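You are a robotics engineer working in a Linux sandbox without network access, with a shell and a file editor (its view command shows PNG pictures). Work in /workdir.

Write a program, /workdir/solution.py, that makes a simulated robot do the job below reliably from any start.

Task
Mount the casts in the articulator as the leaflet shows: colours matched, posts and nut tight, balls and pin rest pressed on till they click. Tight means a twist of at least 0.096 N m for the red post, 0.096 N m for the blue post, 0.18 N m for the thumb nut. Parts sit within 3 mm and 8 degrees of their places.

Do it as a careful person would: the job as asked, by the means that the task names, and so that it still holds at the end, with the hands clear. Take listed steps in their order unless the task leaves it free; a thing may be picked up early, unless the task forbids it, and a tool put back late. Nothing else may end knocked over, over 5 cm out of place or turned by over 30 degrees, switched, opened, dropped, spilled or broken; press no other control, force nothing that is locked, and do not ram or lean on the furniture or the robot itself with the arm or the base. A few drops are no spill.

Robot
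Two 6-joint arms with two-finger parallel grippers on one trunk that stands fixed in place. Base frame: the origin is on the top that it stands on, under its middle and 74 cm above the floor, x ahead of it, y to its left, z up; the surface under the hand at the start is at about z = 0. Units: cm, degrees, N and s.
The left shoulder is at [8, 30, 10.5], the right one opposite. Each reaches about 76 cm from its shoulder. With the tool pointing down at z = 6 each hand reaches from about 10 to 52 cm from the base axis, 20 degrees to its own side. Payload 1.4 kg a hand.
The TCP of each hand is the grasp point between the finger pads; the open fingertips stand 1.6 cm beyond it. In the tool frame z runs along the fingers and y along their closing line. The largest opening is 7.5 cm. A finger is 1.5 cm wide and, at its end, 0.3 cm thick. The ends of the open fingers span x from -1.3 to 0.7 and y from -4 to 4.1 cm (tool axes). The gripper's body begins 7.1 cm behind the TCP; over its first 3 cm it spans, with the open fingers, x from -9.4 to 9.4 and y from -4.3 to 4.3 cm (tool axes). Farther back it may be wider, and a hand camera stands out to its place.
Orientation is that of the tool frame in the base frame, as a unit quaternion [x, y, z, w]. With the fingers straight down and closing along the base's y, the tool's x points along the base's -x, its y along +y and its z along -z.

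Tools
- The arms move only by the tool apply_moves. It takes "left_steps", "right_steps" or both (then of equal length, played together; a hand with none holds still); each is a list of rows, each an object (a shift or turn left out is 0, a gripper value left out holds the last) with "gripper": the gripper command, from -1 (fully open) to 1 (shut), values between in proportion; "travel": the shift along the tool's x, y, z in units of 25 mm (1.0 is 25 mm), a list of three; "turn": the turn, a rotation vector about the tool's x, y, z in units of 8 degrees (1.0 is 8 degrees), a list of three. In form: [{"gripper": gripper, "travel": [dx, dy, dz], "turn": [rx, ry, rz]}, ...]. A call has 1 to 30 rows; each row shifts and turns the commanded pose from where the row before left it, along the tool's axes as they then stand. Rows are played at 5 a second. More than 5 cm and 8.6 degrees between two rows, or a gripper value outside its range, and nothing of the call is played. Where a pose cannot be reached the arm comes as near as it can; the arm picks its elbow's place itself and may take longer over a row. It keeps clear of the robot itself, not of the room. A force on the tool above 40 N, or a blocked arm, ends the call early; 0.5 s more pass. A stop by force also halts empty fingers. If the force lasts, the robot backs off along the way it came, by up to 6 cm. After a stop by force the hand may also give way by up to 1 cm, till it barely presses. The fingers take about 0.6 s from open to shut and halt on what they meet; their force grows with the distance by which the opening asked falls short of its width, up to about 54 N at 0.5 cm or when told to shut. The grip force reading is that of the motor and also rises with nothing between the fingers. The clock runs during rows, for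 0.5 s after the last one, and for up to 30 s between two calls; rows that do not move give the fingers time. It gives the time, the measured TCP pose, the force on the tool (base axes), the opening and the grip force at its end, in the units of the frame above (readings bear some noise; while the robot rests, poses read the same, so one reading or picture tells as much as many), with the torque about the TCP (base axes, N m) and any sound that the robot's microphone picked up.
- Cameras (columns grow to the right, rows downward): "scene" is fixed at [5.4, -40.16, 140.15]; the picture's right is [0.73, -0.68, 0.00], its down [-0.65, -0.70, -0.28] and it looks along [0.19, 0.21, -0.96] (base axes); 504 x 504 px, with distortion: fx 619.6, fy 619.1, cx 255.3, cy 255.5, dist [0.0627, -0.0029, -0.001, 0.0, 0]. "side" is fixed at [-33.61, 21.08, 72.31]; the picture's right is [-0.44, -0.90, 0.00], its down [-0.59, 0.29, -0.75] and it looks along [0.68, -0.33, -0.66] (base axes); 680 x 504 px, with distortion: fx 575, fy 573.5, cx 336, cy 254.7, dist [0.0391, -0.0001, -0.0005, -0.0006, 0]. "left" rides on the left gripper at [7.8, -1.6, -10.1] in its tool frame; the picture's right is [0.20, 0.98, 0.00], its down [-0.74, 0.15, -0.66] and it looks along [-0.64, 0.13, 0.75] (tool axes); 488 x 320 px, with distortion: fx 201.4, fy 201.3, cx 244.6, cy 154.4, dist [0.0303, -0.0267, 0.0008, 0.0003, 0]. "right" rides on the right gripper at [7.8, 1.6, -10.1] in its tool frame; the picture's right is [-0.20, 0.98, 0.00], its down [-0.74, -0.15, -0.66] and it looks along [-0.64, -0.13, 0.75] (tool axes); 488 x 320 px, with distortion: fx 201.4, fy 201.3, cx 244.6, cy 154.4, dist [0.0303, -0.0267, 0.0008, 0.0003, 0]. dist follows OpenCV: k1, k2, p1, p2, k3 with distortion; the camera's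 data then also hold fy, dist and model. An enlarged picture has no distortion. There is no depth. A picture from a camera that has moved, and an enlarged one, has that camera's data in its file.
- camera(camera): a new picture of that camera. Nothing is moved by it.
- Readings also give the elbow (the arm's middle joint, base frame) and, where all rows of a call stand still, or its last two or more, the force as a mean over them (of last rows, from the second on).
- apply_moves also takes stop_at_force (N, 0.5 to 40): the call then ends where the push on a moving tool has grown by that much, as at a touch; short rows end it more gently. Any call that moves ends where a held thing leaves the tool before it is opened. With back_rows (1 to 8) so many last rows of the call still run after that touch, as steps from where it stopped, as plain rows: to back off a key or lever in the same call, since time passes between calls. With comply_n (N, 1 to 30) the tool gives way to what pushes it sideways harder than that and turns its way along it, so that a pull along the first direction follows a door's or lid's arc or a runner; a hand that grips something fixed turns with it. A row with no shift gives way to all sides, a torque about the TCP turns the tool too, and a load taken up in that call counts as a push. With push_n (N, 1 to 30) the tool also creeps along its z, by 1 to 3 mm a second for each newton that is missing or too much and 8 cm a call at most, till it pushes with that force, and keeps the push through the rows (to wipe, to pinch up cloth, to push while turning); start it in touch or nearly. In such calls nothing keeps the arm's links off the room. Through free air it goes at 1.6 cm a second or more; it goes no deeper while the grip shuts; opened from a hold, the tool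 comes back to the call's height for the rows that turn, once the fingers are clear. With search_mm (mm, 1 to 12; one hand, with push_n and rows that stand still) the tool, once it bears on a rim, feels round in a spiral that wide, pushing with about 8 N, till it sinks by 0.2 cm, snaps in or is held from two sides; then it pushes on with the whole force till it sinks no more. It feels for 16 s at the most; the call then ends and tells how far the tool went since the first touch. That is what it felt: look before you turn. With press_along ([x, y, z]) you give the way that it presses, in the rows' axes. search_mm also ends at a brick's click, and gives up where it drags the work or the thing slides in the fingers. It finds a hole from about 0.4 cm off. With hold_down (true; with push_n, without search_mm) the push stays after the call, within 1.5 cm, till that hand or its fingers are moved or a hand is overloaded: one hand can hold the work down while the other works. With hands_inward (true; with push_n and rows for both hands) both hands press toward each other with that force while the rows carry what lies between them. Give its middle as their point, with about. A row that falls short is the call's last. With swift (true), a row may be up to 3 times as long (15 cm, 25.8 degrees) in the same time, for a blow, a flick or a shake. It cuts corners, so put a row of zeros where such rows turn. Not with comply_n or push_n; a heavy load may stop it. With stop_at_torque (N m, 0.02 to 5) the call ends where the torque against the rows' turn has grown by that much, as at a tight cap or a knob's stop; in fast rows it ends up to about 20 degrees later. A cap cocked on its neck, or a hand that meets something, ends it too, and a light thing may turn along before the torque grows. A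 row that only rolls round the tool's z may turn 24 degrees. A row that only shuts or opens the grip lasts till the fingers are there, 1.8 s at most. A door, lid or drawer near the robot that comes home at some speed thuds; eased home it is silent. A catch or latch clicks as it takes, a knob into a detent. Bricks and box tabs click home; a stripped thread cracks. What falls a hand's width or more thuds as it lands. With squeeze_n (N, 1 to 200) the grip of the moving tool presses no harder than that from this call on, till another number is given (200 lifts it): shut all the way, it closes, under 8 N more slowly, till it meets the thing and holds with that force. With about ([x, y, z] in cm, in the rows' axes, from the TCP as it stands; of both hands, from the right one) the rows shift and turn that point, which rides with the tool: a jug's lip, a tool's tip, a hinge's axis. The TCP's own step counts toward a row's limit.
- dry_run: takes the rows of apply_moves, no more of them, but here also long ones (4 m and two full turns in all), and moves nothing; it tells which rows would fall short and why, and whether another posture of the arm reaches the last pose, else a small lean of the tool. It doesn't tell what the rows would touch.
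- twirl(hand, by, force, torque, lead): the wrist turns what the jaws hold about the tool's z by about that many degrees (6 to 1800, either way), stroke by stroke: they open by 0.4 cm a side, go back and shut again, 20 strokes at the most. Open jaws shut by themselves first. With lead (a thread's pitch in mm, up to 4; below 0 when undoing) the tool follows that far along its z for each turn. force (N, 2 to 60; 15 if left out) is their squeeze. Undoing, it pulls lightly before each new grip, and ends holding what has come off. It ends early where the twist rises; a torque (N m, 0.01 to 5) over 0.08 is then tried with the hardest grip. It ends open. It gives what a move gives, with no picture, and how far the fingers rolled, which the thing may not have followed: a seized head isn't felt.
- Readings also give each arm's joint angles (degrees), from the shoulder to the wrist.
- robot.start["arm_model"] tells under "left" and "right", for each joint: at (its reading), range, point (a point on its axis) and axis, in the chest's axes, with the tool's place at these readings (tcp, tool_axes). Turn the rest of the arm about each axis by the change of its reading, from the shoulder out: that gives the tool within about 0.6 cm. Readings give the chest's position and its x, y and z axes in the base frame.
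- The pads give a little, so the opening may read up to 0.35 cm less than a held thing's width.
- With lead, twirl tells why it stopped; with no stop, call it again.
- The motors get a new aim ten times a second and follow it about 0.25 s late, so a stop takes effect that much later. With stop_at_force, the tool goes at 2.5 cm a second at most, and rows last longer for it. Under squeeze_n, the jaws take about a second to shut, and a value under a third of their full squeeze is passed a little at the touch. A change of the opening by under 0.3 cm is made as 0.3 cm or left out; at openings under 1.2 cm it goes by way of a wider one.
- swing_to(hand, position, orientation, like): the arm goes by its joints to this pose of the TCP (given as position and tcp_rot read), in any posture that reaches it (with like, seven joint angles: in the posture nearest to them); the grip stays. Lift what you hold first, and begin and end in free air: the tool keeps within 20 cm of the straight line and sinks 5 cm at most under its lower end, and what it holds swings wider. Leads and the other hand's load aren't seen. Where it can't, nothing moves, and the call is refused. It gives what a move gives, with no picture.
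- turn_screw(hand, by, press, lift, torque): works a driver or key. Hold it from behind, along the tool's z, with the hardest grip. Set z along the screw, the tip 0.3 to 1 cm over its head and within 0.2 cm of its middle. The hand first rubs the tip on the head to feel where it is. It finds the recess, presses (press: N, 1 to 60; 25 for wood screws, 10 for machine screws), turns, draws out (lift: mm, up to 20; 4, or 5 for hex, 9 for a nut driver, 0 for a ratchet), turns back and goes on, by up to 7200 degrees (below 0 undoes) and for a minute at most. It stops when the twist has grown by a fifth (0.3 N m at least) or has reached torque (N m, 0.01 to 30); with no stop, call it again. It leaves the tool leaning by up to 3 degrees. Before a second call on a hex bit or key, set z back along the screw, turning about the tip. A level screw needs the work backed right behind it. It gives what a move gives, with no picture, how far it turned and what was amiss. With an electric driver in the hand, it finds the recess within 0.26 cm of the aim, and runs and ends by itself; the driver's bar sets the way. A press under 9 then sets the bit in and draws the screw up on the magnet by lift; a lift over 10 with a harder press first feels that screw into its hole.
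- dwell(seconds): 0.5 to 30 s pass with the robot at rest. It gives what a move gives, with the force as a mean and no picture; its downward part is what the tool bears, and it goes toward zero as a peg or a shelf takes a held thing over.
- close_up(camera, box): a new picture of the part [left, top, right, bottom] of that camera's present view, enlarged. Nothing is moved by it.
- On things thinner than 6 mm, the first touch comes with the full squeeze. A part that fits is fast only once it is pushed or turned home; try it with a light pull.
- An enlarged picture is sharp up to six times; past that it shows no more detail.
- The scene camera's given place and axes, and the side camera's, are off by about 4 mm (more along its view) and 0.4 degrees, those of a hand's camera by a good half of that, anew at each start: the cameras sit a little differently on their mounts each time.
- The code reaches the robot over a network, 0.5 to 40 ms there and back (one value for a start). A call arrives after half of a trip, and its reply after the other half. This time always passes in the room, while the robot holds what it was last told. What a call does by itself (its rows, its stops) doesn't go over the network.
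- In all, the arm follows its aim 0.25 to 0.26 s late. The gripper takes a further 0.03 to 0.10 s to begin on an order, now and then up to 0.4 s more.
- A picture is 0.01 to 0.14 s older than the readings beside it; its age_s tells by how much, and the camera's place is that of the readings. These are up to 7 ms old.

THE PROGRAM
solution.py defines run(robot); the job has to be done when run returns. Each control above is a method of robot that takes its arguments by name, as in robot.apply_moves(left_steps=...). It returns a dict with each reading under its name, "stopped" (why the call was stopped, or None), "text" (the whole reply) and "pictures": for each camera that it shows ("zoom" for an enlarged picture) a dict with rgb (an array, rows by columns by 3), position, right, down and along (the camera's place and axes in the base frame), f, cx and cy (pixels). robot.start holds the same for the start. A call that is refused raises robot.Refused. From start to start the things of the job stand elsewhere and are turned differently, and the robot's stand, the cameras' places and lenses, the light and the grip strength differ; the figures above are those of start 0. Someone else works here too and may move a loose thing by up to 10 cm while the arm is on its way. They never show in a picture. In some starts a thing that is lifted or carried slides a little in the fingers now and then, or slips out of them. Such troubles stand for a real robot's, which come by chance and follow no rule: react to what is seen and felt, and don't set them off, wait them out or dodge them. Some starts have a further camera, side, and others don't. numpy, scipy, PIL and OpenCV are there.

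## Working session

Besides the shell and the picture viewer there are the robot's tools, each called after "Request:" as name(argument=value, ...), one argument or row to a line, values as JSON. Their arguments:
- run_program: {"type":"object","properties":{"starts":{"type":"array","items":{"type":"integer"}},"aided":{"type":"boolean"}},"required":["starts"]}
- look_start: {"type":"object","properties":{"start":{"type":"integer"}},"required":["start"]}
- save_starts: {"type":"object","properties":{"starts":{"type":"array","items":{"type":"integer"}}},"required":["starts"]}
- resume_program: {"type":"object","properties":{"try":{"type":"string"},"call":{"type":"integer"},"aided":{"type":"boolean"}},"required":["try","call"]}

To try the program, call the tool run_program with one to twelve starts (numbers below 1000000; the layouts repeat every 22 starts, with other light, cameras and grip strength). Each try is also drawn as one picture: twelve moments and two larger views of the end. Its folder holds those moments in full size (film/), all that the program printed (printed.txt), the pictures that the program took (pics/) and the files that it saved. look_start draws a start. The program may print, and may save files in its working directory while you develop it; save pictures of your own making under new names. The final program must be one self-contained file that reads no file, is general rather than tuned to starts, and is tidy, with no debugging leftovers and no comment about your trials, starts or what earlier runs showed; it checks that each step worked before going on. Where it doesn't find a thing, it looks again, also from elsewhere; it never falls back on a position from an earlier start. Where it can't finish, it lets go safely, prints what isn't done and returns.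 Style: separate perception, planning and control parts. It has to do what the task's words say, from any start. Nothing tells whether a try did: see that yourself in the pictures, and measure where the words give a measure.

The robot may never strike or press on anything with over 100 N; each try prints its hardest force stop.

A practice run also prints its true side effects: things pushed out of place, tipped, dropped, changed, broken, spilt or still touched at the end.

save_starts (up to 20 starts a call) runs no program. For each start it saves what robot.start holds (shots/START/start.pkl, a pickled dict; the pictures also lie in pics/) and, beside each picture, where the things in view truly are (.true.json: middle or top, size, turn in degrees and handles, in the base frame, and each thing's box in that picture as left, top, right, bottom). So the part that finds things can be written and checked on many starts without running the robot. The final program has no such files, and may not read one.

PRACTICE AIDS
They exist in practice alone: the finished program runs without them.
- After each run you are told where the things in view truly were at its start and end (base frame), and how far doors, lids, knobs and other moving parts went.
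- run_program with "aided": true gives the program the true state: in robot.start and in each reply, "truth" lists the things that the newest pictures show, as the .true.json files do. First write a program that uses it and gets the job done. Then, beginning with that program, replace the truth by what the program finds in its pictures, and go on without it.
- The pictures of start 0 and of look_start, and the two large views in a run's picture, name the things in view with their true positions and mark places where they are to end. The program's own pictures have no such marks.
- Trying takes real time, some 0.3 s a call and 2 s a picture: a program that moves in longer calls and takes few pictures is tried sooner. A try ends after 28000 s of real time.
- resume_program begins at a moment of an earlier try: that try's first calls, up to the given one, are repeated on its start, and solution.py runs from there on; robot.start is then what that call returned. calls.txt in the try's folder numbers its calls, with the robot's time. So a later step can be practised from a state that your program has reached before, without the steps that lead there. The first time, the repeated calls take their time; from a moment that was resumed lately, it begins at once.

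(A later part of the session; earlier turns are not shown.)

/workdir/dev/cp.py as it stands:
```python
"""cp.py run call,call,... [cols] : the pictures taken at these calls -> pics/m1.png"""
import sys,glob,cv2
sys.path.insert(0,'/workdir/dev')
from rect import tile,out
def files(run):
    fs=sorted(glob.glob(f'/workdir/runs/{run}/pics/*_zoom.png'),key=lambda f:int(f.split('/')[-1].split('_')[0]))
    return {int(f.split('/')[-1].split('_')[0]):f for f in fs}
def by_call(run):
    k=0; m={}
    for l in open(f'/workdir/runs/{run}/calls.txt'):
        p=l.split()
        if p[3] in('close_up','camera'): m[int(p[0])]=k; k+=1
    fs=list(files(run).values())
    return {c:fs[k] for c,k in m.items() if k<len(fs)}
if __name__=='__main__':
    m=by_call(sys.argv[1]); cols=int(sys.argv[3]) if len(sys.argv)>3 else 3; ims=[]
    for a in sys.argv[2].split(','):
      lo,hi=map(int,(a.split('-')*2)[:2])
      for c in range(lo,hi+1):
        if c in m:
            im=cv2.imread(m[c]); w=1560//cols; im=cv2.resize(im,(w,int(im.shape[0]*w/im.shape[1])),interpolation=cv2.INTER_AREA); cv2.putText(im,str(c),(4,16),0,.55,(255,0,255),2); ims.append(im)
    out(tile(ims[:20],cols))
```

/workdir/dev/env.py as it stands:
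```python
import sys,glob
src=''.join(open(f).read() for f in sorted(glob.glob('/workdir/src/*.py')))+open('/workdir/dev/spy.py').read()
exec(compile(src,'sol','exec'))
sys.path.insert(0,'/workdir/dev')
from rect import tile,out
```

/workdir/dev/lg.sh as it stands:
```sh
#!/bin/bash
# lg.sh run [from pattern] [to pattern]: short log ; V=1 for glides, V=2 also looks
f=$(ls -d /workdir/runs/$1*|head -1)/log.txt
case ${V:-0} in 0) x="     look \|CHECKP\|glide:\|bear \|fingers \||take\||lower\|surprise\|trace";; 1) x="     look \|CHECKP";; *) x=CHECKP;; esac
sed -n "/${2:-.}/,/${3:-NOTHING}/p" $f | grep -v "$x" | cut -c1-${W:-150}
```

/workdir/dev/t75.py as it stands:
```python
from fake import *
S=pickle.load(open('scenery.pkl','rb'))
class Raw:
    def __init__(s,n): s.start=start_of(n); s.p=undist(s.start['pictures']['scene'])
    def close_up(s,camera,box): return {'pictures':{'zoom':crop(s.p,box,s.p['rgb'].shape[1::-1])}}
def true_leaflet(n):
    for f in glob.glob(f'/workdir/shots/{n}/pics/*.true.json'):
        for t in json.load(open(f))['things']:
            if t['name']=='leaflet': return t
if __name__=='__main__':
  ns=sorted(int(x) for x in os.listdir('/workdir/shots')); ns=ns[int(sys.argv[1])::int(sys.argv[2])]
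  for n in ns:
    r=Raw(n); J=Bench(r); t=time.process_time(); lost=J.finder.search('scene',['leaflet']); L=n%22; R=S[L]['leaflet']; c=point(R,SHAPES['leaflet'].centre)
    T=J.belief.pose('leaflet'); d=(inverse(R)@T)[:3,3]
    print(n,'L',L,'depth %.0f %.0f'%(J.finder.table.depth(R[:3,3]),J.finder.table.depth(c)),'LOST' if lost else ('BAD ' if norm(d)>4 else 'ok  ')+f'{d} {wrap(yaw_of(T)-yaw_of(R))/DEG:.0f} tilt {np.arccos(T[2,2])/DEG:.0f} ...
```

```bash
cd /workdir && cat dev/t42.py && cat dev/t78.py && cat dev/fake.py && cat dev/t13.py && ls /tmp/S.pkl
```

```text
from feas import *
ALL=sorted(int(d) for d in os.listdir('/workdir/shots') if os.path.exists(f'/workdir/shots/{d}/start.pkl'))
def setup(n):
    r=R0(n); b=Belief(); st=r.start
    for k in SIDES: b.add_hand(k,Chain(st['arm_model'][k],np.array(st['chest position'])),st)
    e=Eyes(r,b); F=Finder(b,e); pic=Picture(undist(st['pictures']['scene'])); truth={}
    for f in glob.glob(f'/workdir/shots/{n}/pics/*.true.json'):
        for t in json.load(open(f))['things']: truth.setdefault(SHORT.get(t['name'],t['name']),t)
    if 'board' not in truth and 'red post' in truth and 'blue post' in truth:
        a,c=(np.array(truth[k]['centre']) for k in('red post','blue post')); truth['board']=dict(centre=[c[0],c[1],2.1],yaw=np.arctan2(*(c-a)[1::-1])/DEG,tilt=0)
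    return b,e,F,pic,truth
PR={}
def probes_of(F,name):
    if name not in PR: PR[name]=F.probes(name,stances(name)[0],.3)
    return PR[name]
def true_row(v,F,name,t):
    p=np.array(t['centre'][:2],float); y=t['yaw']*DEG
    if name=='leaflet': p=p+(rot(y*Z)@(0,-1.9,0))[:2]
    pr=probes_of(F,name); g=grid_of([p-1.2,p+1.3],.2); s=v.score(pr,g,y); k=s.argmax()
    return np.r_[s[k],g[k],y],pr
if __name__=='__main__':
    S=[]
    for n in ALL:
        b,e,F,pic,truth=setup(n); v=View(pic,b.pose('scene camera'),e.arms_in('scene')); shade=shades(cv2.GaussianBlur(pic.rgb,(0,0),.6))-v.table
        w=np.exp(-(norm(shade[...,:2]-(-.02,.01))/.07)**2).astype(np.float32)*~v.covered
        sg=pic.focal*3/140; local=cv2.GaussianBlur(shade*w[...,None],(0,0),sg)/(cv2.GaussianBlur(w,(0,0),sg)[...,None]+.02)
        for name,t in truth.items():
            if name not in SHAPES or name in IN_BOARD: continue
            row,pr=true_row(v,F,name,t); P=carry(flat_pose(*row[1:]),pr.points); ok=v.shows(P)
            if ok.mean()<.9: continue
            r,c,_=v._pixels(P[ok]); S+=[(n,name,k,s,l) for k,s,l in zip(pr.colours[ok],shade[r,c],local[r,c])]
    pickle.dump(S,open('/tmp/S.pkl','wb'))
    names=list(COLOURS)
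    for key in sorted({(s[2],s[1] if s[2] else '') for s in S}):
        sel=[s for s in S if s[2]==key[0] and (not key[0] or s[1]==key[1])]
        # medians per thing and start
        per={}
        for s in sel: per.setdefault(s[:2],[]).append(np.r_[s[3],s[3]-s[4]])
        M=np.array([np.median(x,0) for x in per.values()])
        print('%7s %12s n%3d'%(names[key[0]],key[1],len(M)),'glob',M[:,:3].mean(0),M[:,:3].std(0),'min/max b %.2f %.2f'%(M[:,2].min(),M[:,2].max()),'| loc',M[:,3:].mean(0),M[:,3:].std(0))
"""leaflet search on recorded whole pictures: arms at start and parked"""
from t75 import *
class Rec:
    def __init__(s,run,which):
        n=int(run.split('start')[-1]); L=n%22
        m=[k for k in sorted(map(int,os.listdir('/workdir/shots'))) if k%22==L][0]; s.start=start_of(m); s.L=L
        fs=[f for f in sorted(glob.glob(run+'/pics/*_zoom.json'),key=lambda f:int(f.split('/')[-1].split('_')[0]))][:90]
        ws=[f for f in fs if (j:=json.load(open(f)))['position'][2]>75 and j['f']<1.15*json.load(open(fs[0]))['f']]
        j=json.load(open(ws[0])); w0=[f for f in ws if abs(json.load(open(f))['f']-j['f'])<1]
        f=w0[which]; j=json.load(open(f)); j['rgb']=cv2.imread(f[:-4]+'png')[:,:,::-1]; s.p=j
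        s.start=dict(s.start,pictures=dict(s.start['pictures'],scene=j))
    def close_up(s,camera,box): return {'pictures':{'zoom':crop(s.p,box,s.p['rgb'].shape[1::-1])}}
def bench(run,which):
    r=Rec(run,which); J=Bench(r)
    if which:
        for h in J.belief.hands.values(): h.joints=PARKINGS[0].copy()
    return J,r.L
def judge(J,L,lost):
    R=S[L]['leaflet']; T=J.belief.pose('leaflet'); d=(inverse(R)@T)[:3,3]
    return 'LOST' if lost else ('BAD' if norm(d)>4 else 'ok')+'(%.0f)'%norm(d)
if __name__=='__main__':
    runs=[r for r in sorted(glob.glob('/workdir/runs/04[057]_*')) if os.path.exists(r+'/cp_0.pkl')][int(sys.argv[1])::int(sys.argv[2])]
    for run in runs:
        o=[]; t=time.process_time()
        for which in (0,1):
            try: J,L=bench(run,which)
            except IndexError: o.append('-'); continue
            o.append(judge(J,L,J.finder.search('scene',['leaflet'])))
        print(run[-12:],L,*o,'%.1fs'%(time.process_time()-t),flush=True)
from env import *
FAKES=[0,1,4,5,12,15,20]
def undist(p):
    K=np.array([[p['f'],0,p['cx']-.5],[0,p.get('fy',p['f']),p['cy']-.5],[0,0,1]]); K2=K.copy(); K2[1,1]=K2[0,0]
    return dict(p,rgb=cv2.undistort(p['rgb'],K,np.array(p.get('dist',[0]*5),float),None,K2))
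def crop(p,box,size):
    """emulated close_up of the pinhole picture p, whose f is `scale` times the lens's"""
    k=size[0]/(box[2]-box[0]); s=p.get('scale',1); q=k/s
    M=np.array([[q,0,(0.5*q-.5)-box[0]*k],[0,q,(0.5*q-.5)-box[1]*k]])
    src=p['rgb'] if q>.7 else cv2.GaussianBlur(p['rgb'],(0,0),.4/q)
    return dict(p,rgb=cv2.warpAffine(src,M,tuple(size),flags=cv2.INTER_LINEAR),f=p['f']*q,cx=p['cx']*q-box[0]*k,cy=p['cy']*q-box[1]*k)
class Fake:
    def __init__(s,n):
        d=os.path.dirname(sorted(glob.glob(f'/workdir/runs/*_start{n}/data.pkl'))[-1]); s.D=D=pickle.load(open(d+'/data.pkl','rb')); s.start=D['start']; s.n=n; s.shots=0
        o=D['over']; cache=d+'/even.npy'
        if os.path.exists(cache):
            D.pop('tiles'); s.views={'scene':dict(o,rgb=np.load(cache),f=o['f']*6,cx=o['cx']*6,cy=o['cy']*6,scale=6)}; return
        big=np.zeros((3024,3024,3),np.uint8); f=o['f']*6; cx,cy=o['cx']*6,o['cy']*6
        for t in D.pop('tiles').values():
            k=f/t['f']; M=np.array([[k,0,cx-.5-k*(t['cx']-.5)],[0,k,cy-.5-k*(t['cy']-.5)]])
            assert np.allclose(t['along'],o['along'],atol=2e-3)
            x0,y0=max(int(M[0,2])-6,0),max(int(M[1,2])-6,0); M[:,2]-=(x0,y0); v=big[y0:y0+530,x0:x0+530]
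            w=cv2.warpAffine(t['rgb'],M,v.shape[1::-1],borderMode=cv2.BORDER_REPLICATE); m=cv2.warpAffine(np.ones((504,504),np.uint8),M,v.shape[1::-1],flags=cv2.INTER_NEAREST)>0
            ref=cv2.warpAffine(o['rgb'],np.array([[6,0,2.5-x0],[0,6,2.5-y0]],float),v.shape[1::-1],borderMode=cv2.BORDER_REPLICATE)
            g=np.median((ref[m].astype(np.float32)+2)/(w[m]+2.),0); w=(w*g).clip(0,255).astype(np.uint8)
            m|=v.sum(2)==0; v[m]=w[m]
        m=big.sum(2)==0; big[m]=cv2.resize(o['rgb'],(3024,3024))[m]
        s.views={'scene':dict(o,rgb=big,f=f,cx=cx,cy=cy,scale=6)}; np.save(cache,big)
    def close_up(s,camera,box):
        s.shots+=1
        if camera=='scene' and box[2]-box[0]>503: return {'pictures':{'zoom':s.D['over']}}
        return {'pictures':{'zoom':crop(s.views[camera],box,s.start['pictures'][camera]['rgb'].shape[1::-1])}}
    def bench(s,reading=None):
        J=Bench(s); r=reading or s.D['parked']
        for k in SIDES: J.belief.follow(k,r)
        Spy.truth={}
        for f in glob.glob(f'/workdir/shots/{s.n}/pics/*.true.json'):
            for t in json.load(open(f))['things']: Spy.truth.setdefault(SHORT.get(t['name'],t['name']),t)
        Spy.truth.update(s.D['truth']); return J
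from fake import *
A=[]
_fit=Eyes.fit
def fit(s,pic,cam,names):
    f=_fit(s,pic,cam,names); fr=sys._getframe(1).f_locals; n=names[0]; row=fr.get('row',np.zeros(4)); tr=Spy.truth.get(n)
    T=s.belief.pose(cam+' camera')@f[n].pose; y=np.arctan2(T[1,2],T[0,2]) if lies(T) and n!='leaflet' else yaw_of(T)
    ok='?' if tr is None or n=='leaflet' else 'F' if norm(row[1:3]-tr['centre'][:2])>3 else 'T' if (abs(wrap((y-tr['yaw']*DEG)*(1+(n=='beam'))))<.3 and lies(T)==(tr['tilt']>45)) or (n in ROUND_PARTS and tr['tilt']<45) else 'y'
    A.append((n,ok,row[0],np.average([f[k].match for k in names],weights=[f[k].length+1e-6 for k in names]),fr.get('own',0),L)); return f
Eyes.fit=fit
for L in [int(a) for a in sys.argv[1:]] or FAKES:
    r=Fake(L); J=r.bench(); t=time.process_time()
    names=[n for n in SHAPES if n not in IN_BOARD]
    lost=J.finder.search('scene',names); row=[]
    for n in J.belief.known(SHAPES):
        if n not in Spy.truth or n=='leaflet': continue
        T=J.belief.pose(n); tr=Spy.truth[n]; d=point(T,SHAPES[n].centre)[:2]-tr['centre'][:2]
        if n=='base': d0=d
        dy=wrap((np.arctan2(T[1,2],T[0,2]) if lies(T) else yaw_of(T))-tr['yaw']*DEG)/DEG
        if n in ROUND_PARTS and not lies(T): dy=0
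        if n=='beam': dy=(dy+90)%180-90
        if norm(d-d0)>.6 or abs(dy)>5: row.append(n+' %.1f,%.1f,%.0f'%(*d,dy))
    print(L,'lost',[(n,np.round(Spy.truth[n]['centre'][:2]).tolist() if n in Spy.truth else None) for n in lost],'%.0fs %d shots'%(time.process_time()-t,r.shots),'cam',step_of(inverse(J.eyes.lenses['scene'].read_pose)@J.belief.pose('scene camera'))/U6,'OFF',row,'gone',J.finder.gone('scene',[n for n in J.belief.known(SHAPES) if n not in IN_BOARD]),flush=True)
for n in SHAPES:
    rows=sorted([a for a in A if a[0]==n],key=lambda a:(a[1],-a[2]-a[3]))
    if rows: print('%12s'%n,' '.join(f'{a[1]}{a[2]*100:.0f}/{a[3]*100:.0f}/{a[4]*100:.0f}' for k,a in enumerate(rows) if a[1] in 'T?' or sum(b[1]==a[1] for b in rows[:k])<4))
/tmp/S.pkl
```

```bash
cd /workdir && V=1 W=170 dev/lg.sh 048_start217 | sed -n 1,60p
```

```text
[0 0s] survey
[7 0s]       confirm scene board MISSED off 0.3 score 0.64 ['best 0.57(array([0.56, 0.3 , 0.49, 0.9 ], dtype=float32), np.float64(0.5600196821316571))']
[12 0s]       confirm scene lower cast MISSED off 2.1 score 0.63 ['best 0.67(array([0.62], dtype=float32), np.float64(0.6172536836109226))']
[16 0s]       confirm scene wax bite MISSED off 0.4 score 0.63 ['best 0.66(array([0.54], dtype=float32), np.float64(0.543824398683177))']
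[29 0s]       confirm scene red ball MISSED off 0.3 score 0.69 ['best 0.68(array([0.41, 0.77], dtype=float32), np.float64(0.5892495068093025))']
[33 0s]       confirm scene blue ball MISSED off 1.0 score 0.75 ['best 0.65(array([0.52, 0.58], dtype=float32), np.float64(0.5516599238617347))']
[34 0s]    search scene 16 lost ['leaflet', 'wax box', 'upper arm', 'board', 'beam', 'lower cast', 'upper cast', 'wax bite', 'pin rest', 'red ball', 'blue ball']
[35 43s]    swing left [ 0.  0. -0. -0. -0.  0.]
[37 46s]    swing left [-0.1 -0.2  0.3 -0.   0.  -0. ]
[38 46s]    swing right [0. 0. 0. 0. 0. 0.]
[40 49s]    swing right [-0.  -0.3  0.6 -0.4 -0.  -0.2]
[40 49s] |find [leaflet, wax box, upper arm, board, beam, lower cast, upper cast, wax bite, pin rest, red ball, blue ball]
[46 49s]       confirm scene board MISSED off 0.3 score 0.70 ['best 0.63(array([0.63, 0.41, 0.52, 0.91], dtype=float32), np.float64(0.615361300838407))']
[50 49s]       confirm scene lower cast MISSED off 1.2 score 0.77 ['best 0.79(array([0.77], dtype=float32), np.float64(0.767382021372517))', 'row 0.79 m0.29 l15', 'row 0.
[65 49s]       confirm scene blue ball MISSED off 1.3 score 0.75 ['best 0.65(array([0.52, 0.65], dtype=float32), np.float64(0.5839253954472952))']
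[66 49s]    search scene 11 lost ['leaflet', 'upper arm', 'board', 'beam', 'lower cast', 'upper cast', 'wax bite', 'pin rest', 'red ball', 'blue ball']
[69 93s]    swing right [ 0.1  0.2 -0.   0.   0.2 -0.1]
[74 93s]       confirm scene board MISSED off 0.3 score 0.71 ['best 0.63(array([0.7 , 0.39, 0.51, 0.85], dtype=float32), np.float64(0.6129776279969928))']
[78 93s]       confirm scene lower cast MISSED off 1.0 score 0.81 ['best 0.86(array([0.94], dtype=float32), np.float64(0.9373614966041512))', 'row 0.86 m0.34 l36', 'row 0
[94 93s]       confirm scene blue ball MISSED off 1.3 score 0.75 ['best 0.63(array([0.41, 0.63], dtype=float32), np.float64(0.5231147425469374))']
[95 93s]    search scene 10 lost ['leaflet', 'upper arm', 'board', 'beam', 'lower cast', 'upper cast', 'wax bite', 'pin rest', 'red ball', 'blue ball']
[97 137s]    swing left [ 0.2  0.1  0.1 -0.1  0.2 -0. ]
[103 139s]       confirm scene board MISSED off 0.3 score 0.73 ['best 0.63(array([0.7 , 0.38, 0.49, 0.85], dtype=float32), np.float64(0.6068978562366685))']
[107 139s]      surprise lower cast as scene sees it 26
[107 139s]      surprise lower cast as scene sees it 26
[107 139s]      surprise lower cast as scene sees it 26
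[107 139s]      surprise lower cast as scene sees it 24
[107 139s]      surprise lower cast as scene sees it 22
[122 139s]       confirm scene blue ball MISSED off 1.3 score 0.74 ['best 0.65(array([0.51, 0.71], dtype=float32), np.float64(0.6116231049818452))']
[123 139s]    search scene 10 lost ['leaflet', 'upper arm', 'board', 'beam', 'upper cast', 'wax bite', 'pin rest', 'red ball', 'blue ball']
[129 180s]       confirm scene board MISSED off 0.3 score 0.73 ['best 0.64(array([0.62, 0.44, 0.48, 0.89], dtype=float32), np.float64(0.6069278573142408))']
[136 180s]       confirm scene wax bite MISSED off 0.4 score 0.67 ['best 0.70(array([0.57], dtype=float32), np.float64(0.5705149462963971))']
[148 180s]      surprise blue ball as scene sees it 24
[148 180s]      surprise blue ball as scene sees it 23
[148 180s]      surprise blue ball as scene sees it 20
[148 180s]    search scene 9 lost ['leaflet', 'upper arm', 'board', 'beam', 'upper cast', 'wax bite', 'red ball']
[155 224s]       confirm scene board MISSED off 0.3 score 0.70 ['best 0.64(array([0.63, 0.38, 0.51, 0.9 ], dtype=float32), np.float64(0.6052111835164359))']
[166 224s]    search scene 7 lost ['leaflet', 'upper arm', 'board', 'beam', 'upper cast', 'wax bite', 'red ball']
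[168 260s]    swing right [0.1 0.1 0.1 0.  0.2 0.1]
[168 260s] |||calibrate left
[170 264s]    fingers seen m0.59 [ 7.88 -1.48 -9.95]
[173 269s]    fingers seen m0.75 [ 7.89 -1.48 -9.97]
[174 269s]      surprise base as left sees it 26
[174 269s]      surprise base as left sees it 23
[176 273s]    fingers seen m0.63 [ 7.93 -1.47 -9.95]
[177 273s]    cal [ 0.85  0.15 -0.06] [ 0.1   0.01  0.13 -0.2   0.14  2.29 -0.4   2.07] mount [ 7.92 -1.47 -9.95]
[179 278s]    swing left [ 0.1 -0.1 -0.   0.  -0.1  0. ]
[179 278s]    look down on [40. 48.  0.] left
[185 278s]    search left 7 lost ['leaflet', 'upper arm', 'board', 'beam', 'upper cast', 'wax bite', 'red ball']
[186 284s]    look down on [64. 32.  0.] left
[188 284s]    search left 7 lost ['leaflet', 'upper arm', 'board', 'beam', 'upper cast', 'wax bite', 'red ball']
[189 289s] |||calibrate right
[191 293s]    swing right [-0.1  0.4 -0.4  0.2  0.  -0.1]
[192 293s]    fingers seen m0.72 [  7.9    1.73 -10.31]
[195 296s]    fingers seen m0.61 [  7.89   1.74 -10.31]
[198 301s]    fingers seen m0.67 [  7.88   1.72 -10.33]
[199 301s]    cal [-0.7  -0.02 -0.  ] [-0.05 -0.2   0.39 -0.06 -0.   -1.24  0.75  0.42] mount [  7.89   1.73 -10.32]
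[200 304s]    look down on [24. 32.  0.] right
[214 304s]    search right 7 lost ['leaflet', 'upper arm', 'upper cast', 'wax bite', 'red ball']
[216 333s]    look down on [36. 52.  0.] left
```

```bash
cd /workdir && cat dev/sub.py && grep -n "pink" src/*.py && cat dev/trf.py && cat dev/tr.py
```

```text
def sub(path,*pairs):
    path='/workdir/'+path; s=open(path).read()
    for a,b in zip(pairs[::2],pairs[1::2]):
        assert a in s,(path,a); s=s.replace(a,b)
    open(path,'w').write(s)
def between(path,a,b,new):
    path='/workdir/'+path; s=open(path).read(); i=s.index(a); j=s.index(b,i+1) if b else len(s)
    open(path,'w').write(s[:i]+new+s[j:])
src/b_things.py:53:    "wax bite": Shape([prism(BITE, 0, 0.97, "pink")], [Mark(inset(BITE, 0.24), 0.97, "pink")]),
src/c_xfinder.py:15:    "pink": ((0.69, 0.21, 0.02), (0.16, 0.06, 0.35)),
def _tpos(name):
    t=Spy.truth.get(name); return None if t is None else np.array(t['centre'][:2])
_search=Finder.search; _confirm=Finder.confirm; _efit=Eyes.fit; NOTE=[]
def efit(s,pic,cam,names):
    f=_efit(s,pic,cam,names); fr=sys._getframe(1)
    if fr.f_code.co_name=='confirm': NOTE.append('row %.2f m%.2f l%.0f'%(fr.f_locals['row'][0],f[names[0]].match,f[names[0]].length))
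    return f
Eyes.fit=efit
_sus=View.suspects
def sus(s,probes,spots,yaws):
    r=_sus(s,probes,spots,yaws); fr=sys._getframe(1)
    if fr.f_code.co_name=='confirm': NOTE.append('best %.2f'%(r[0,0] if len(r) else 0)+(str(s.by_colour(probes,r[0])) if len(r) else ''))
    elif fr.f_code.co_name=='seek' and len(fr.f_back.f_locals['names'])<4:
        p=_tpos(fr.f_locals['name'])
        if p is not None:
            g=grid_of([p-1.5,p+1.5],.3); sc=max(s.score(probes,g,y).max() for y in yaws)
            log('      at truth',fr.f_locals['name'],'shows %.2f score %.2f'%(s.shows(level(p[None],0)+probes.points).mean(),sc),'top',r[0] if len(r) else None)
    return r
View.suspects=sus
def confirm(s,camera,name,stance,row,table):
    NOTE.clear(); r=_confirm(s,camera,name,stance,row,table); p=_tpos(name); d=-1 if p is None else norm(row[1:3]-p)
    if r!=(d<3) and d>=0 or os.environ.get('ALL'): log('      confirm',camera,name,'%s off %.1f score %.2f'%('FALSE' if r else 'MISSED',d,row[0]),NOTE)
    return r
Finder.confirm=confirm
import traceback
DEPTH=[0]
def brief(v):
    if isinstance(v,(Arm,)): return v.side
    if isinstance(v,Step): return v.name
    if isinstance(v,Grip): return 'grip(tilt %.0f%s)'%(np.arccos(-v.pose[2,2].clip(-1,1))/DEG*np.sign(v.pose[2,0]+1e-9),' skew %.0f'%(v.skew/DEG) if v.skew else '')
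    if isinstance(v,Leg): return f'leg({v.side} {brief(v.grip)} {v.goal[:3,3]} c{v.cost:.1f} {"last" if v.last else "relay"})'
    if isinstance(v,(float,np.floating)): return '%.2f'%v
    if isinstance(v,(list,tuple)): return '['+', '.join(map(brief,v))+']'
    if isinstance(v,(str,int,bool,Trouble)) or v is None: return str(v)
    return '.'
def traced(cls,name,after=None,quiet=False):
    f=getattr(cls,name)
    def g(self,*a,**k):
        if not quiet: log('|'*DEPTH[0]+name,*map(brief,a))
        DEPTH[0]+=1
        try: r=f(self,*a,**k)
        except Trouble as e:
            if not hasattr(e,'told'): e.told=1; log('|'*DEPTH[0]+'TROUBLE in',name,':',e,'@',[x.name for x in traceback.extract_tb(e.__traceback__) if x.name!='g'])
            raise
        finally: DEPTH[0]-=1
        if after:
            try: after(self,r,*a,**k)
            except KeyError: pass
        return r
    setattr(cls,name,g)
def seat_err(J,name):
    t=Spy.truth[name]; B=truth_pose('base'); B[2,3]=0; s=[s for s in STEPS if s.name==name][0]
    c=point(inverse(B),t['centre']); T=J.belief.relative(name,'base')[0]
    log(f"   = {name}: true xy {c[:2]-s.seat[:2]-SHAPES[name].centre[:2]} z {t['foot_top_z']} yaw {wrap((t['yaw']-Spy.truth['base']['yaw'])*DEG)/DEG:.0f} tilt {t['tilt']} | belief {T[:3,3]-s.seat} yaw {yaw_of(T)/DEG:.1f} tilt {np.arccos(min(1,T[2,2]))/DEG:.1f}")
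def _glide(arm,r,T,*a,**k):
    if k.get('learn')==False: log('   glide: miss',arm.pose[:3,3]-T[:3,3],'F',arm.force,*[(Spy.truth[n]['foot_top_z'][0],Spy.truth[n]['tilt']) for n in SHAPES if n in Spy.truth and arm.belief.root(n)==arm.side])
traced(Arm,'glide',_glide,True)
traced(Arm,'fingers',lambda arm,r,*a,**k:log('   fingers',arm.opening,r[arm.side+'_gripper_force'],k),True)
traced(Planner,'next_leg',lambda s,r,*a:log('   plan',brief(r),s.parking[0]/DEG),True); traced(Planner,'sweep',lambda s,r,*a:log('   sweep',brief(r)),True)
traced(Bench,'place',lambda J,r,step:step.name=='thumb nut' and log('PLACED nut'),True)
traced(Bench,'calibrate',lambda J,r,arm:log('   cal',arm.hand.values[:3],arm.hand.values[3:11]/DEG,'mount',J.belief.frames[arm.side+' camera'].pose[:3,3]))
traced(Bench,'reach_for',lambda J,r,arm,name,grip,lift:errs(J,name),True)
traced(Bench,'take',lambda J,r,arm,step,grip:log('   in hand',step_of(J.belief.frames[step.name].pose@grip.pose)/U6))
traced(Bench,'line_up',lambda J,r,arm,name,onto,goal,h:seat_err(J,name),True)
traced(Bench,'lower',lambda J,r,arm,step,goal:seat_err(J,step.name))
traced(Bench,'set_down',lambda J,r,arm,name,T:errs(J,name)); traced(Bench,'leave',lambda J,r,name,leg:errs(J,name),True)
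traced(Finder,'check_dip',lambda s,r,cam,n:log('   dip %.0f'%(np.arccos(s.belief.pose(n)[2,2])/DEG),Spy.truth.get(n,{}).get('tilt')),True)
traced(Bench,'push_on',lambda J,r,arm,step,g,aside:log('   sank to %.2f'%J.height(step.name,g),r,aside,*([Spy.truth[step.name]['foot_top_z'][0],Spy.truth[step.name]['tilt']] if step.name in Spy.truth else [])),True)
traced(Bench,'astray',lambda J,r,step:log('   astray %.2f %.2f %.1f'%(r[0],r[1],r[2]/DEG)),True)
def _tyaw(): return '%.0f'%(wrap((Spy.truth['upper cast']['yaw']-Spy.truth['base']['yaw'])*DEG)/DEG)
traced(Screwing,'stroke',lambda S,r,a,b,sq=200,push=0:log(f'   stroke {(b-a)/DEG:.0f} sq {sq} push {push} Tz {r:.3f} togo {S.to_go/TURN:.2f}',Spy.truth.get(S.name,{}).get('foot_top_z'),*([_tyaw()] if S.name=='thumb nut' else [])),True)
traced(StackScrewing,'stack_yaw',lambda S,r:log('   stack yaw %.1f true'%(r/DEG),_tyaw()),True)
traced(StackScrewing,'off_centre',lambda S,r:[log('   off centre',S.belief.pose('base')[:3,:3].T@r)]+[seat_err(S.bench,n) for n in ('upper arm','orange plate')],True)
traced(Bench,'press',lambda J,r,step:seat_err(J,step.name)); traced(Arm,'bear_down',lambda arm,r,T,at,f:log('   bear',f,point(arm.pose,at)-point(T,at),arm.force),True); traced(Screwing,'run',lambda S,r:seat_err(S.bench,S.name))
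traced(Bench,'slide_base',lambda J,r,leg:errs(J,'base')); traced(Bench,'find'); traced(Bench,'sight',None,True); traced(Bench,'check_seated',None,True)
traced(Finder,'search',lambda s,r,camera,names,*_:log('   search',camera,len(names),'lost',r),True)
traced(Finder,'gone',lambda s,r,cam,names:r and log('   gone',cam,r),True); traced(Arm,'swing',lambda s,r,q:log('   swing',s.side,((s.hand.joints-q)/DEG).round(1)),True)
traced(Eyes,'see_fingers',lambda s,r,side:log('   fingers seen m%.2f'%r.match,s.belief.frames[side+' camera'].pose[:3,3]),True); traced(Bench,'inspect'); traced(Guard,'note_halt',lambda s,r,*a:log('   halts',[h[1] for h in s.halts]),True)
traced(Bench,'look_down_on',lambda J,r,spot,d:log('   look down on',spot,r),True); traced(Arm,'back_out'); traced(Job,'recover'); traced(Job,'attempt',None,True)
def look_at(J,tag):
    p=J.eyes.picture('scene',carry(J.belief.pose('base'),np.array([[-8,-9,0],[8,9,14],[8,-9,0],[-8,9,14.]])),1); cv2.imwrite(f'scene_{tag}.png',p.rgb[:,:,::-1].astype(np.uint8))
def _done(job,r,step):
    checkpoint(job,STEPS.index(step)+1); log('DONE',step.name,'cpu %.0f'%time.process_time(),time.strftime('%H:%M')); seat_err(job.bench,step.name)
traced(Job,'do',_done); traced(Job,'survey',lambda job,r:checkpoint(job,0))
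def _sur(b,r,name,*a):
    if r>SURPRISING: log('     surprise',name,'%.0f'%r)
traced(Belief,'surprise',_sur,True)
_run=run
def run(robot):
    try: _run(Spy(robot)); log('END')
    except Exception: log('CRASH',traceback.format_exc()); raise
def go_on(robot,path,upto=99):
    job=restore(Spy(robot),path)
    try:
        for step in STEPS[len(job.done):upto]: job.do(step)
    except Trouble as e: log('STOPPED',e)
    except Exception: log('CRASH',traceback.format_exc()); raise
    job.withdraw(); log('END')
```

```bash
cd /workdir && V=2 W=170 dev/lg.sh 048_start205 "^.70[0-9] " "^.80[0-9] " | cut -c1-170 | head -80
```

```text
[700 864s]     look l upper arm m0.74 l91 d0.02 | orange plate m0.70 l2 d0.16 | red ball m0.83 l12 d0.23 | blue ball m0.71 l11 d0.12 | base m0.76 l21 d0.10
[704 867s]     look l upper arm m0.74 l90 d0.02 | orange plate m0.74 l2 d0.06 | red ball m0.79 l13 d0.34 | blue ball m0.69 l12 d0.04 | base m0.75 l8 d0.03
[705 867s]      surprise base as scene sees it 39
[705 867s]     look s upper arm m0.77 l29 d0.04 | orange plate m0.51 l1 d0.20 | red ball m0.00 l0 d0.02 | blue ball m0.73 l2 d1.07 | base m0.49 l76 d0.86
[705 867s]    = upper arm: true xy [-0.12  0.24] z [13.2, 14.9] yaw 0 tilt 0 | belief [-0.04  0.21  2.37] yaw 0.1 tilt 0.2
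[706 869s]    glide: miss [-0.03  0.03 -0.31] F [ 1.9 -2.2 -0.6] (12.0, 1)
[707 869s]     look l upper arm m0.77 l87 d0.02 | orange plate m0.70 l3 d0.02 | red ball m0.91 l9 d0.12 | blue ball m0.66 l9 d0.14 | base m0.74 l12 d0.04
[708 871s]    glide: miss [ 0.06 -0.11  0.23] F [ 1.5 -3.1  1.6] (10.9, 0)
[709 871s]     look l upper arm m0.75 l82 d0.02 | orange plate m0.58 l6 d0.05 | red ball m0.89 l4 d0.05 | blue ball m0.69 l3 d0.02 | base m0.73 l16 d0.02
[709 871s]    sank to 0.04 True [-0. -0.  0.] 10.9 0
[709 871s]    = upper arm: true xy [-0.11  0.1 ] z [10.9, 12.6] yaw 1 tilt 0 | belief [-0.04  0.05  0.04] yaw 0.0 tilt 0.6
[710 874s]    fingers 3.66 0.0 {}
[712 875s]     look l upper arm m0.77 l94 d0.12 | orange plate m0.69 l14 d0.07 | red ball m0.74 l3 d0.08 | blue ball m0.84 l2 d0.07 | base m0.71 l11 d0.08
[712 875s]    astray 0.11 -0.05 0.2
[712 875s] DONE upper arm cpu 147 04:22
[712 875s]    = upper arm: true xy [-0.11  0.1 ] z [10.8, 12.5] yaw 0 tilt 0 | belief [-0.04  0.08 -0.02] yaw 0.2 tilt 0.1
[712 875s] do incisal pin
[713 875s]    plan leg(right grip(tilt -25) [ 34.93 -15.71   2.7 ] c3.6 last) -14.999999999999998
[715 881s]    swing left [ 0.1 -0.2  0.4 -0.1  0.1  0.2]
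[715 881s] ||take right incisal pin grip(tilt -25)
[717 884s]     look r incisal pin m0.68 l18 d0.15
[719 887s]     look r incisal pin m0.69 l21 d0.15
[721 888s]     look r incisal pin m0.69 l22 d0.09
[723 890s]     look r incisal pin m0.71 l23 d0.09
[723 890s]   truth incisal pin [13.9, 0.6, 7.0] yaw -44.0 tilt 2 [1.2, 12.8] belief [14.12  0.61  7.  ] yaw -43.9 tilt 1.6
[724 891s]    fingers 1.29 26.8 {'squeeze_n': 30}
[725 893s]     > apply_moves {'stopped': 'stopped in row 4 (right hand): the held thing left the tool; the commanded pose is now the measured one', 'stopped in row 4 (rig
[725 893s] ||||TROUBLE in glide : a part slipped out of the right hand @ ['glide', 'command', 'call']
[725 893s] |recover incisal pin a part slipped out of the right hand
[726 894s]    astray 26.31 2.06 1.7
[727 895s]    fingers 2.3 0.1 {}
[729 896s] ||find [incisal pin]
[730 896s]       at truth incisal pin shows 0.57 score 0.78 top [ 0.92 33.5  26.4   1.22]
[732 896s]       confirm scene incisal pin FALSE off 25.6 score 0.90 ['best 0.89(array([0.87], dtype=float32), np.float64(0.8676293790340424))', 'row 0.89 m0.53 l29', 'ro
[732 896s]    search scene 1 lost []
[732 896s]    plan None -14.999999999999998
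[732 896s] ||inspect incisal pin
[733 906s]    swing right [-0.  -0.  -0.1 -0.1 -0.1 -0.1]
[735 911s]    swing right [ 0.  -0.3  0.4 -0.  -0.1 -0. ]
[736 914s]    look down on [35.23 12.67  0.54] left
[737 914s]     look l incisal pin m0.43 l29 d0.22
[738 914s]       at truth incisal pin shows 0.00 score 0.43 top [ 0.92 35.2  12.88  2.44]
[739 914s]       confirm left incisal pin FALSE off 24.6 score 0.92 ['best 0.86(array([0.84], dtype=float32), np.float64(0.8407392784953118))', 'row 0.86 m0.56 l29', 'row
[739 914s]    search left 1 lost []
[739 914s] ||TROUBLE in attempt : no hand can bring the incisal pin to its place @ ['attempt', 'fetch']
[739 914s] |recover incisal pin no hand can bring the incisal pin to its place
[740 917s]    astray 25.06 -2.41 87.6
[741 918s]    fingers 7.45 0.2 {}
[743 919s]    plan None -14.999999999999998
[743 919s] ||inspect incisal pin
[744 924s]    look down on [35.37 12.65  0.54] left
[745 924s]     look l incisal pin m0.43 l29 d0.27
[746 924s]       at truth incisal pin shows 0.00 score 0.41 top [ 0.9  37.46 10.78  2.44]
[747 924s]       confirm left incisal pin FALSE off 25.6 score 0.90 ['best 0.86(array([0.86], dtype=float32), np.float64(0.8620790213346482))', 'row 0.86 m0.53 l29', 'row
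[747 924s]    search left 1 lost []
[747 924s] ||||TROUBLE in sight : the incisal pin lies otherwise than was thought @ ['sight']
[747 924s] |recover incisal pin the incisal pin lies otherwise than was thought
[748 927s]    astray 31.60 -2.41 87.6
[749 928s]    fingers 7.45 0.1 {}
[751 929s]    plan None -14.999999999999998
[751 929s] ||inspect incisal pin
[752 934s]    look down on [35.99 11.88  0.54] left
[753 934s]     look l incisal pin m0.49 l30 d0.20
[754 934s]       at truth incisal pin shows 0.00 score 0.40 top [ 0.9  39.83  8.65  2.44]
[755 934s]       confirm left incisal pin FALSE off 27.1 score 0.90 ['best 0.87(array([0.85], dtype=float32), np.float64(0.8469220817089083))', 'row 0.87 m0.51 l27', 'row
[755 934s]    search left 1 lost []
[755 934s] ||||TROUBLE in sight : the incisal pin lies otherwise than was thought @ ['sight']
[755 934s] |recover incisal pin the incisal pin lies otherwise than was thought
[756 936s]    astray 29.09 -2.41 87.6
[757 937s]    fingers 7.45 0.1 {}
[759 939s]    plan None -14.999999999999998
[759 939s] ||inspect incisal pin
[760 944s]    look down on [38.85  9.56  0.54] left
[761 944s]     look l incisal pin m0.57 l28 d0.09
[762 944s]       at truth incisal pin shows 0.00 score 0.40 top [ 0.9  44.17  4.76  2.44]
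[763 944s]       confirm left incisal pin FALSE off 30.5 score 0.90 ['best 0.82(array([0.73], dtype=float32), np.float64(0.734374108631164))', 'row 0.82 m0.51 l23', 'row 
[763 944s]    search left 1 lost []
[763 944s] ||||TROUBLE in sight : the incisal pin lies otherwise than was thought @ ['sight']
[763 944s] |recover incisal pin the incisal pin lies otherwise than was thought
[764 946s]    astray 26.15 -2.41 87.6
```

```bash
cd /workdir && python3 dev/cp.py 048_start205 723,730,732,737,739,747 3
```

```text
(no output)
```

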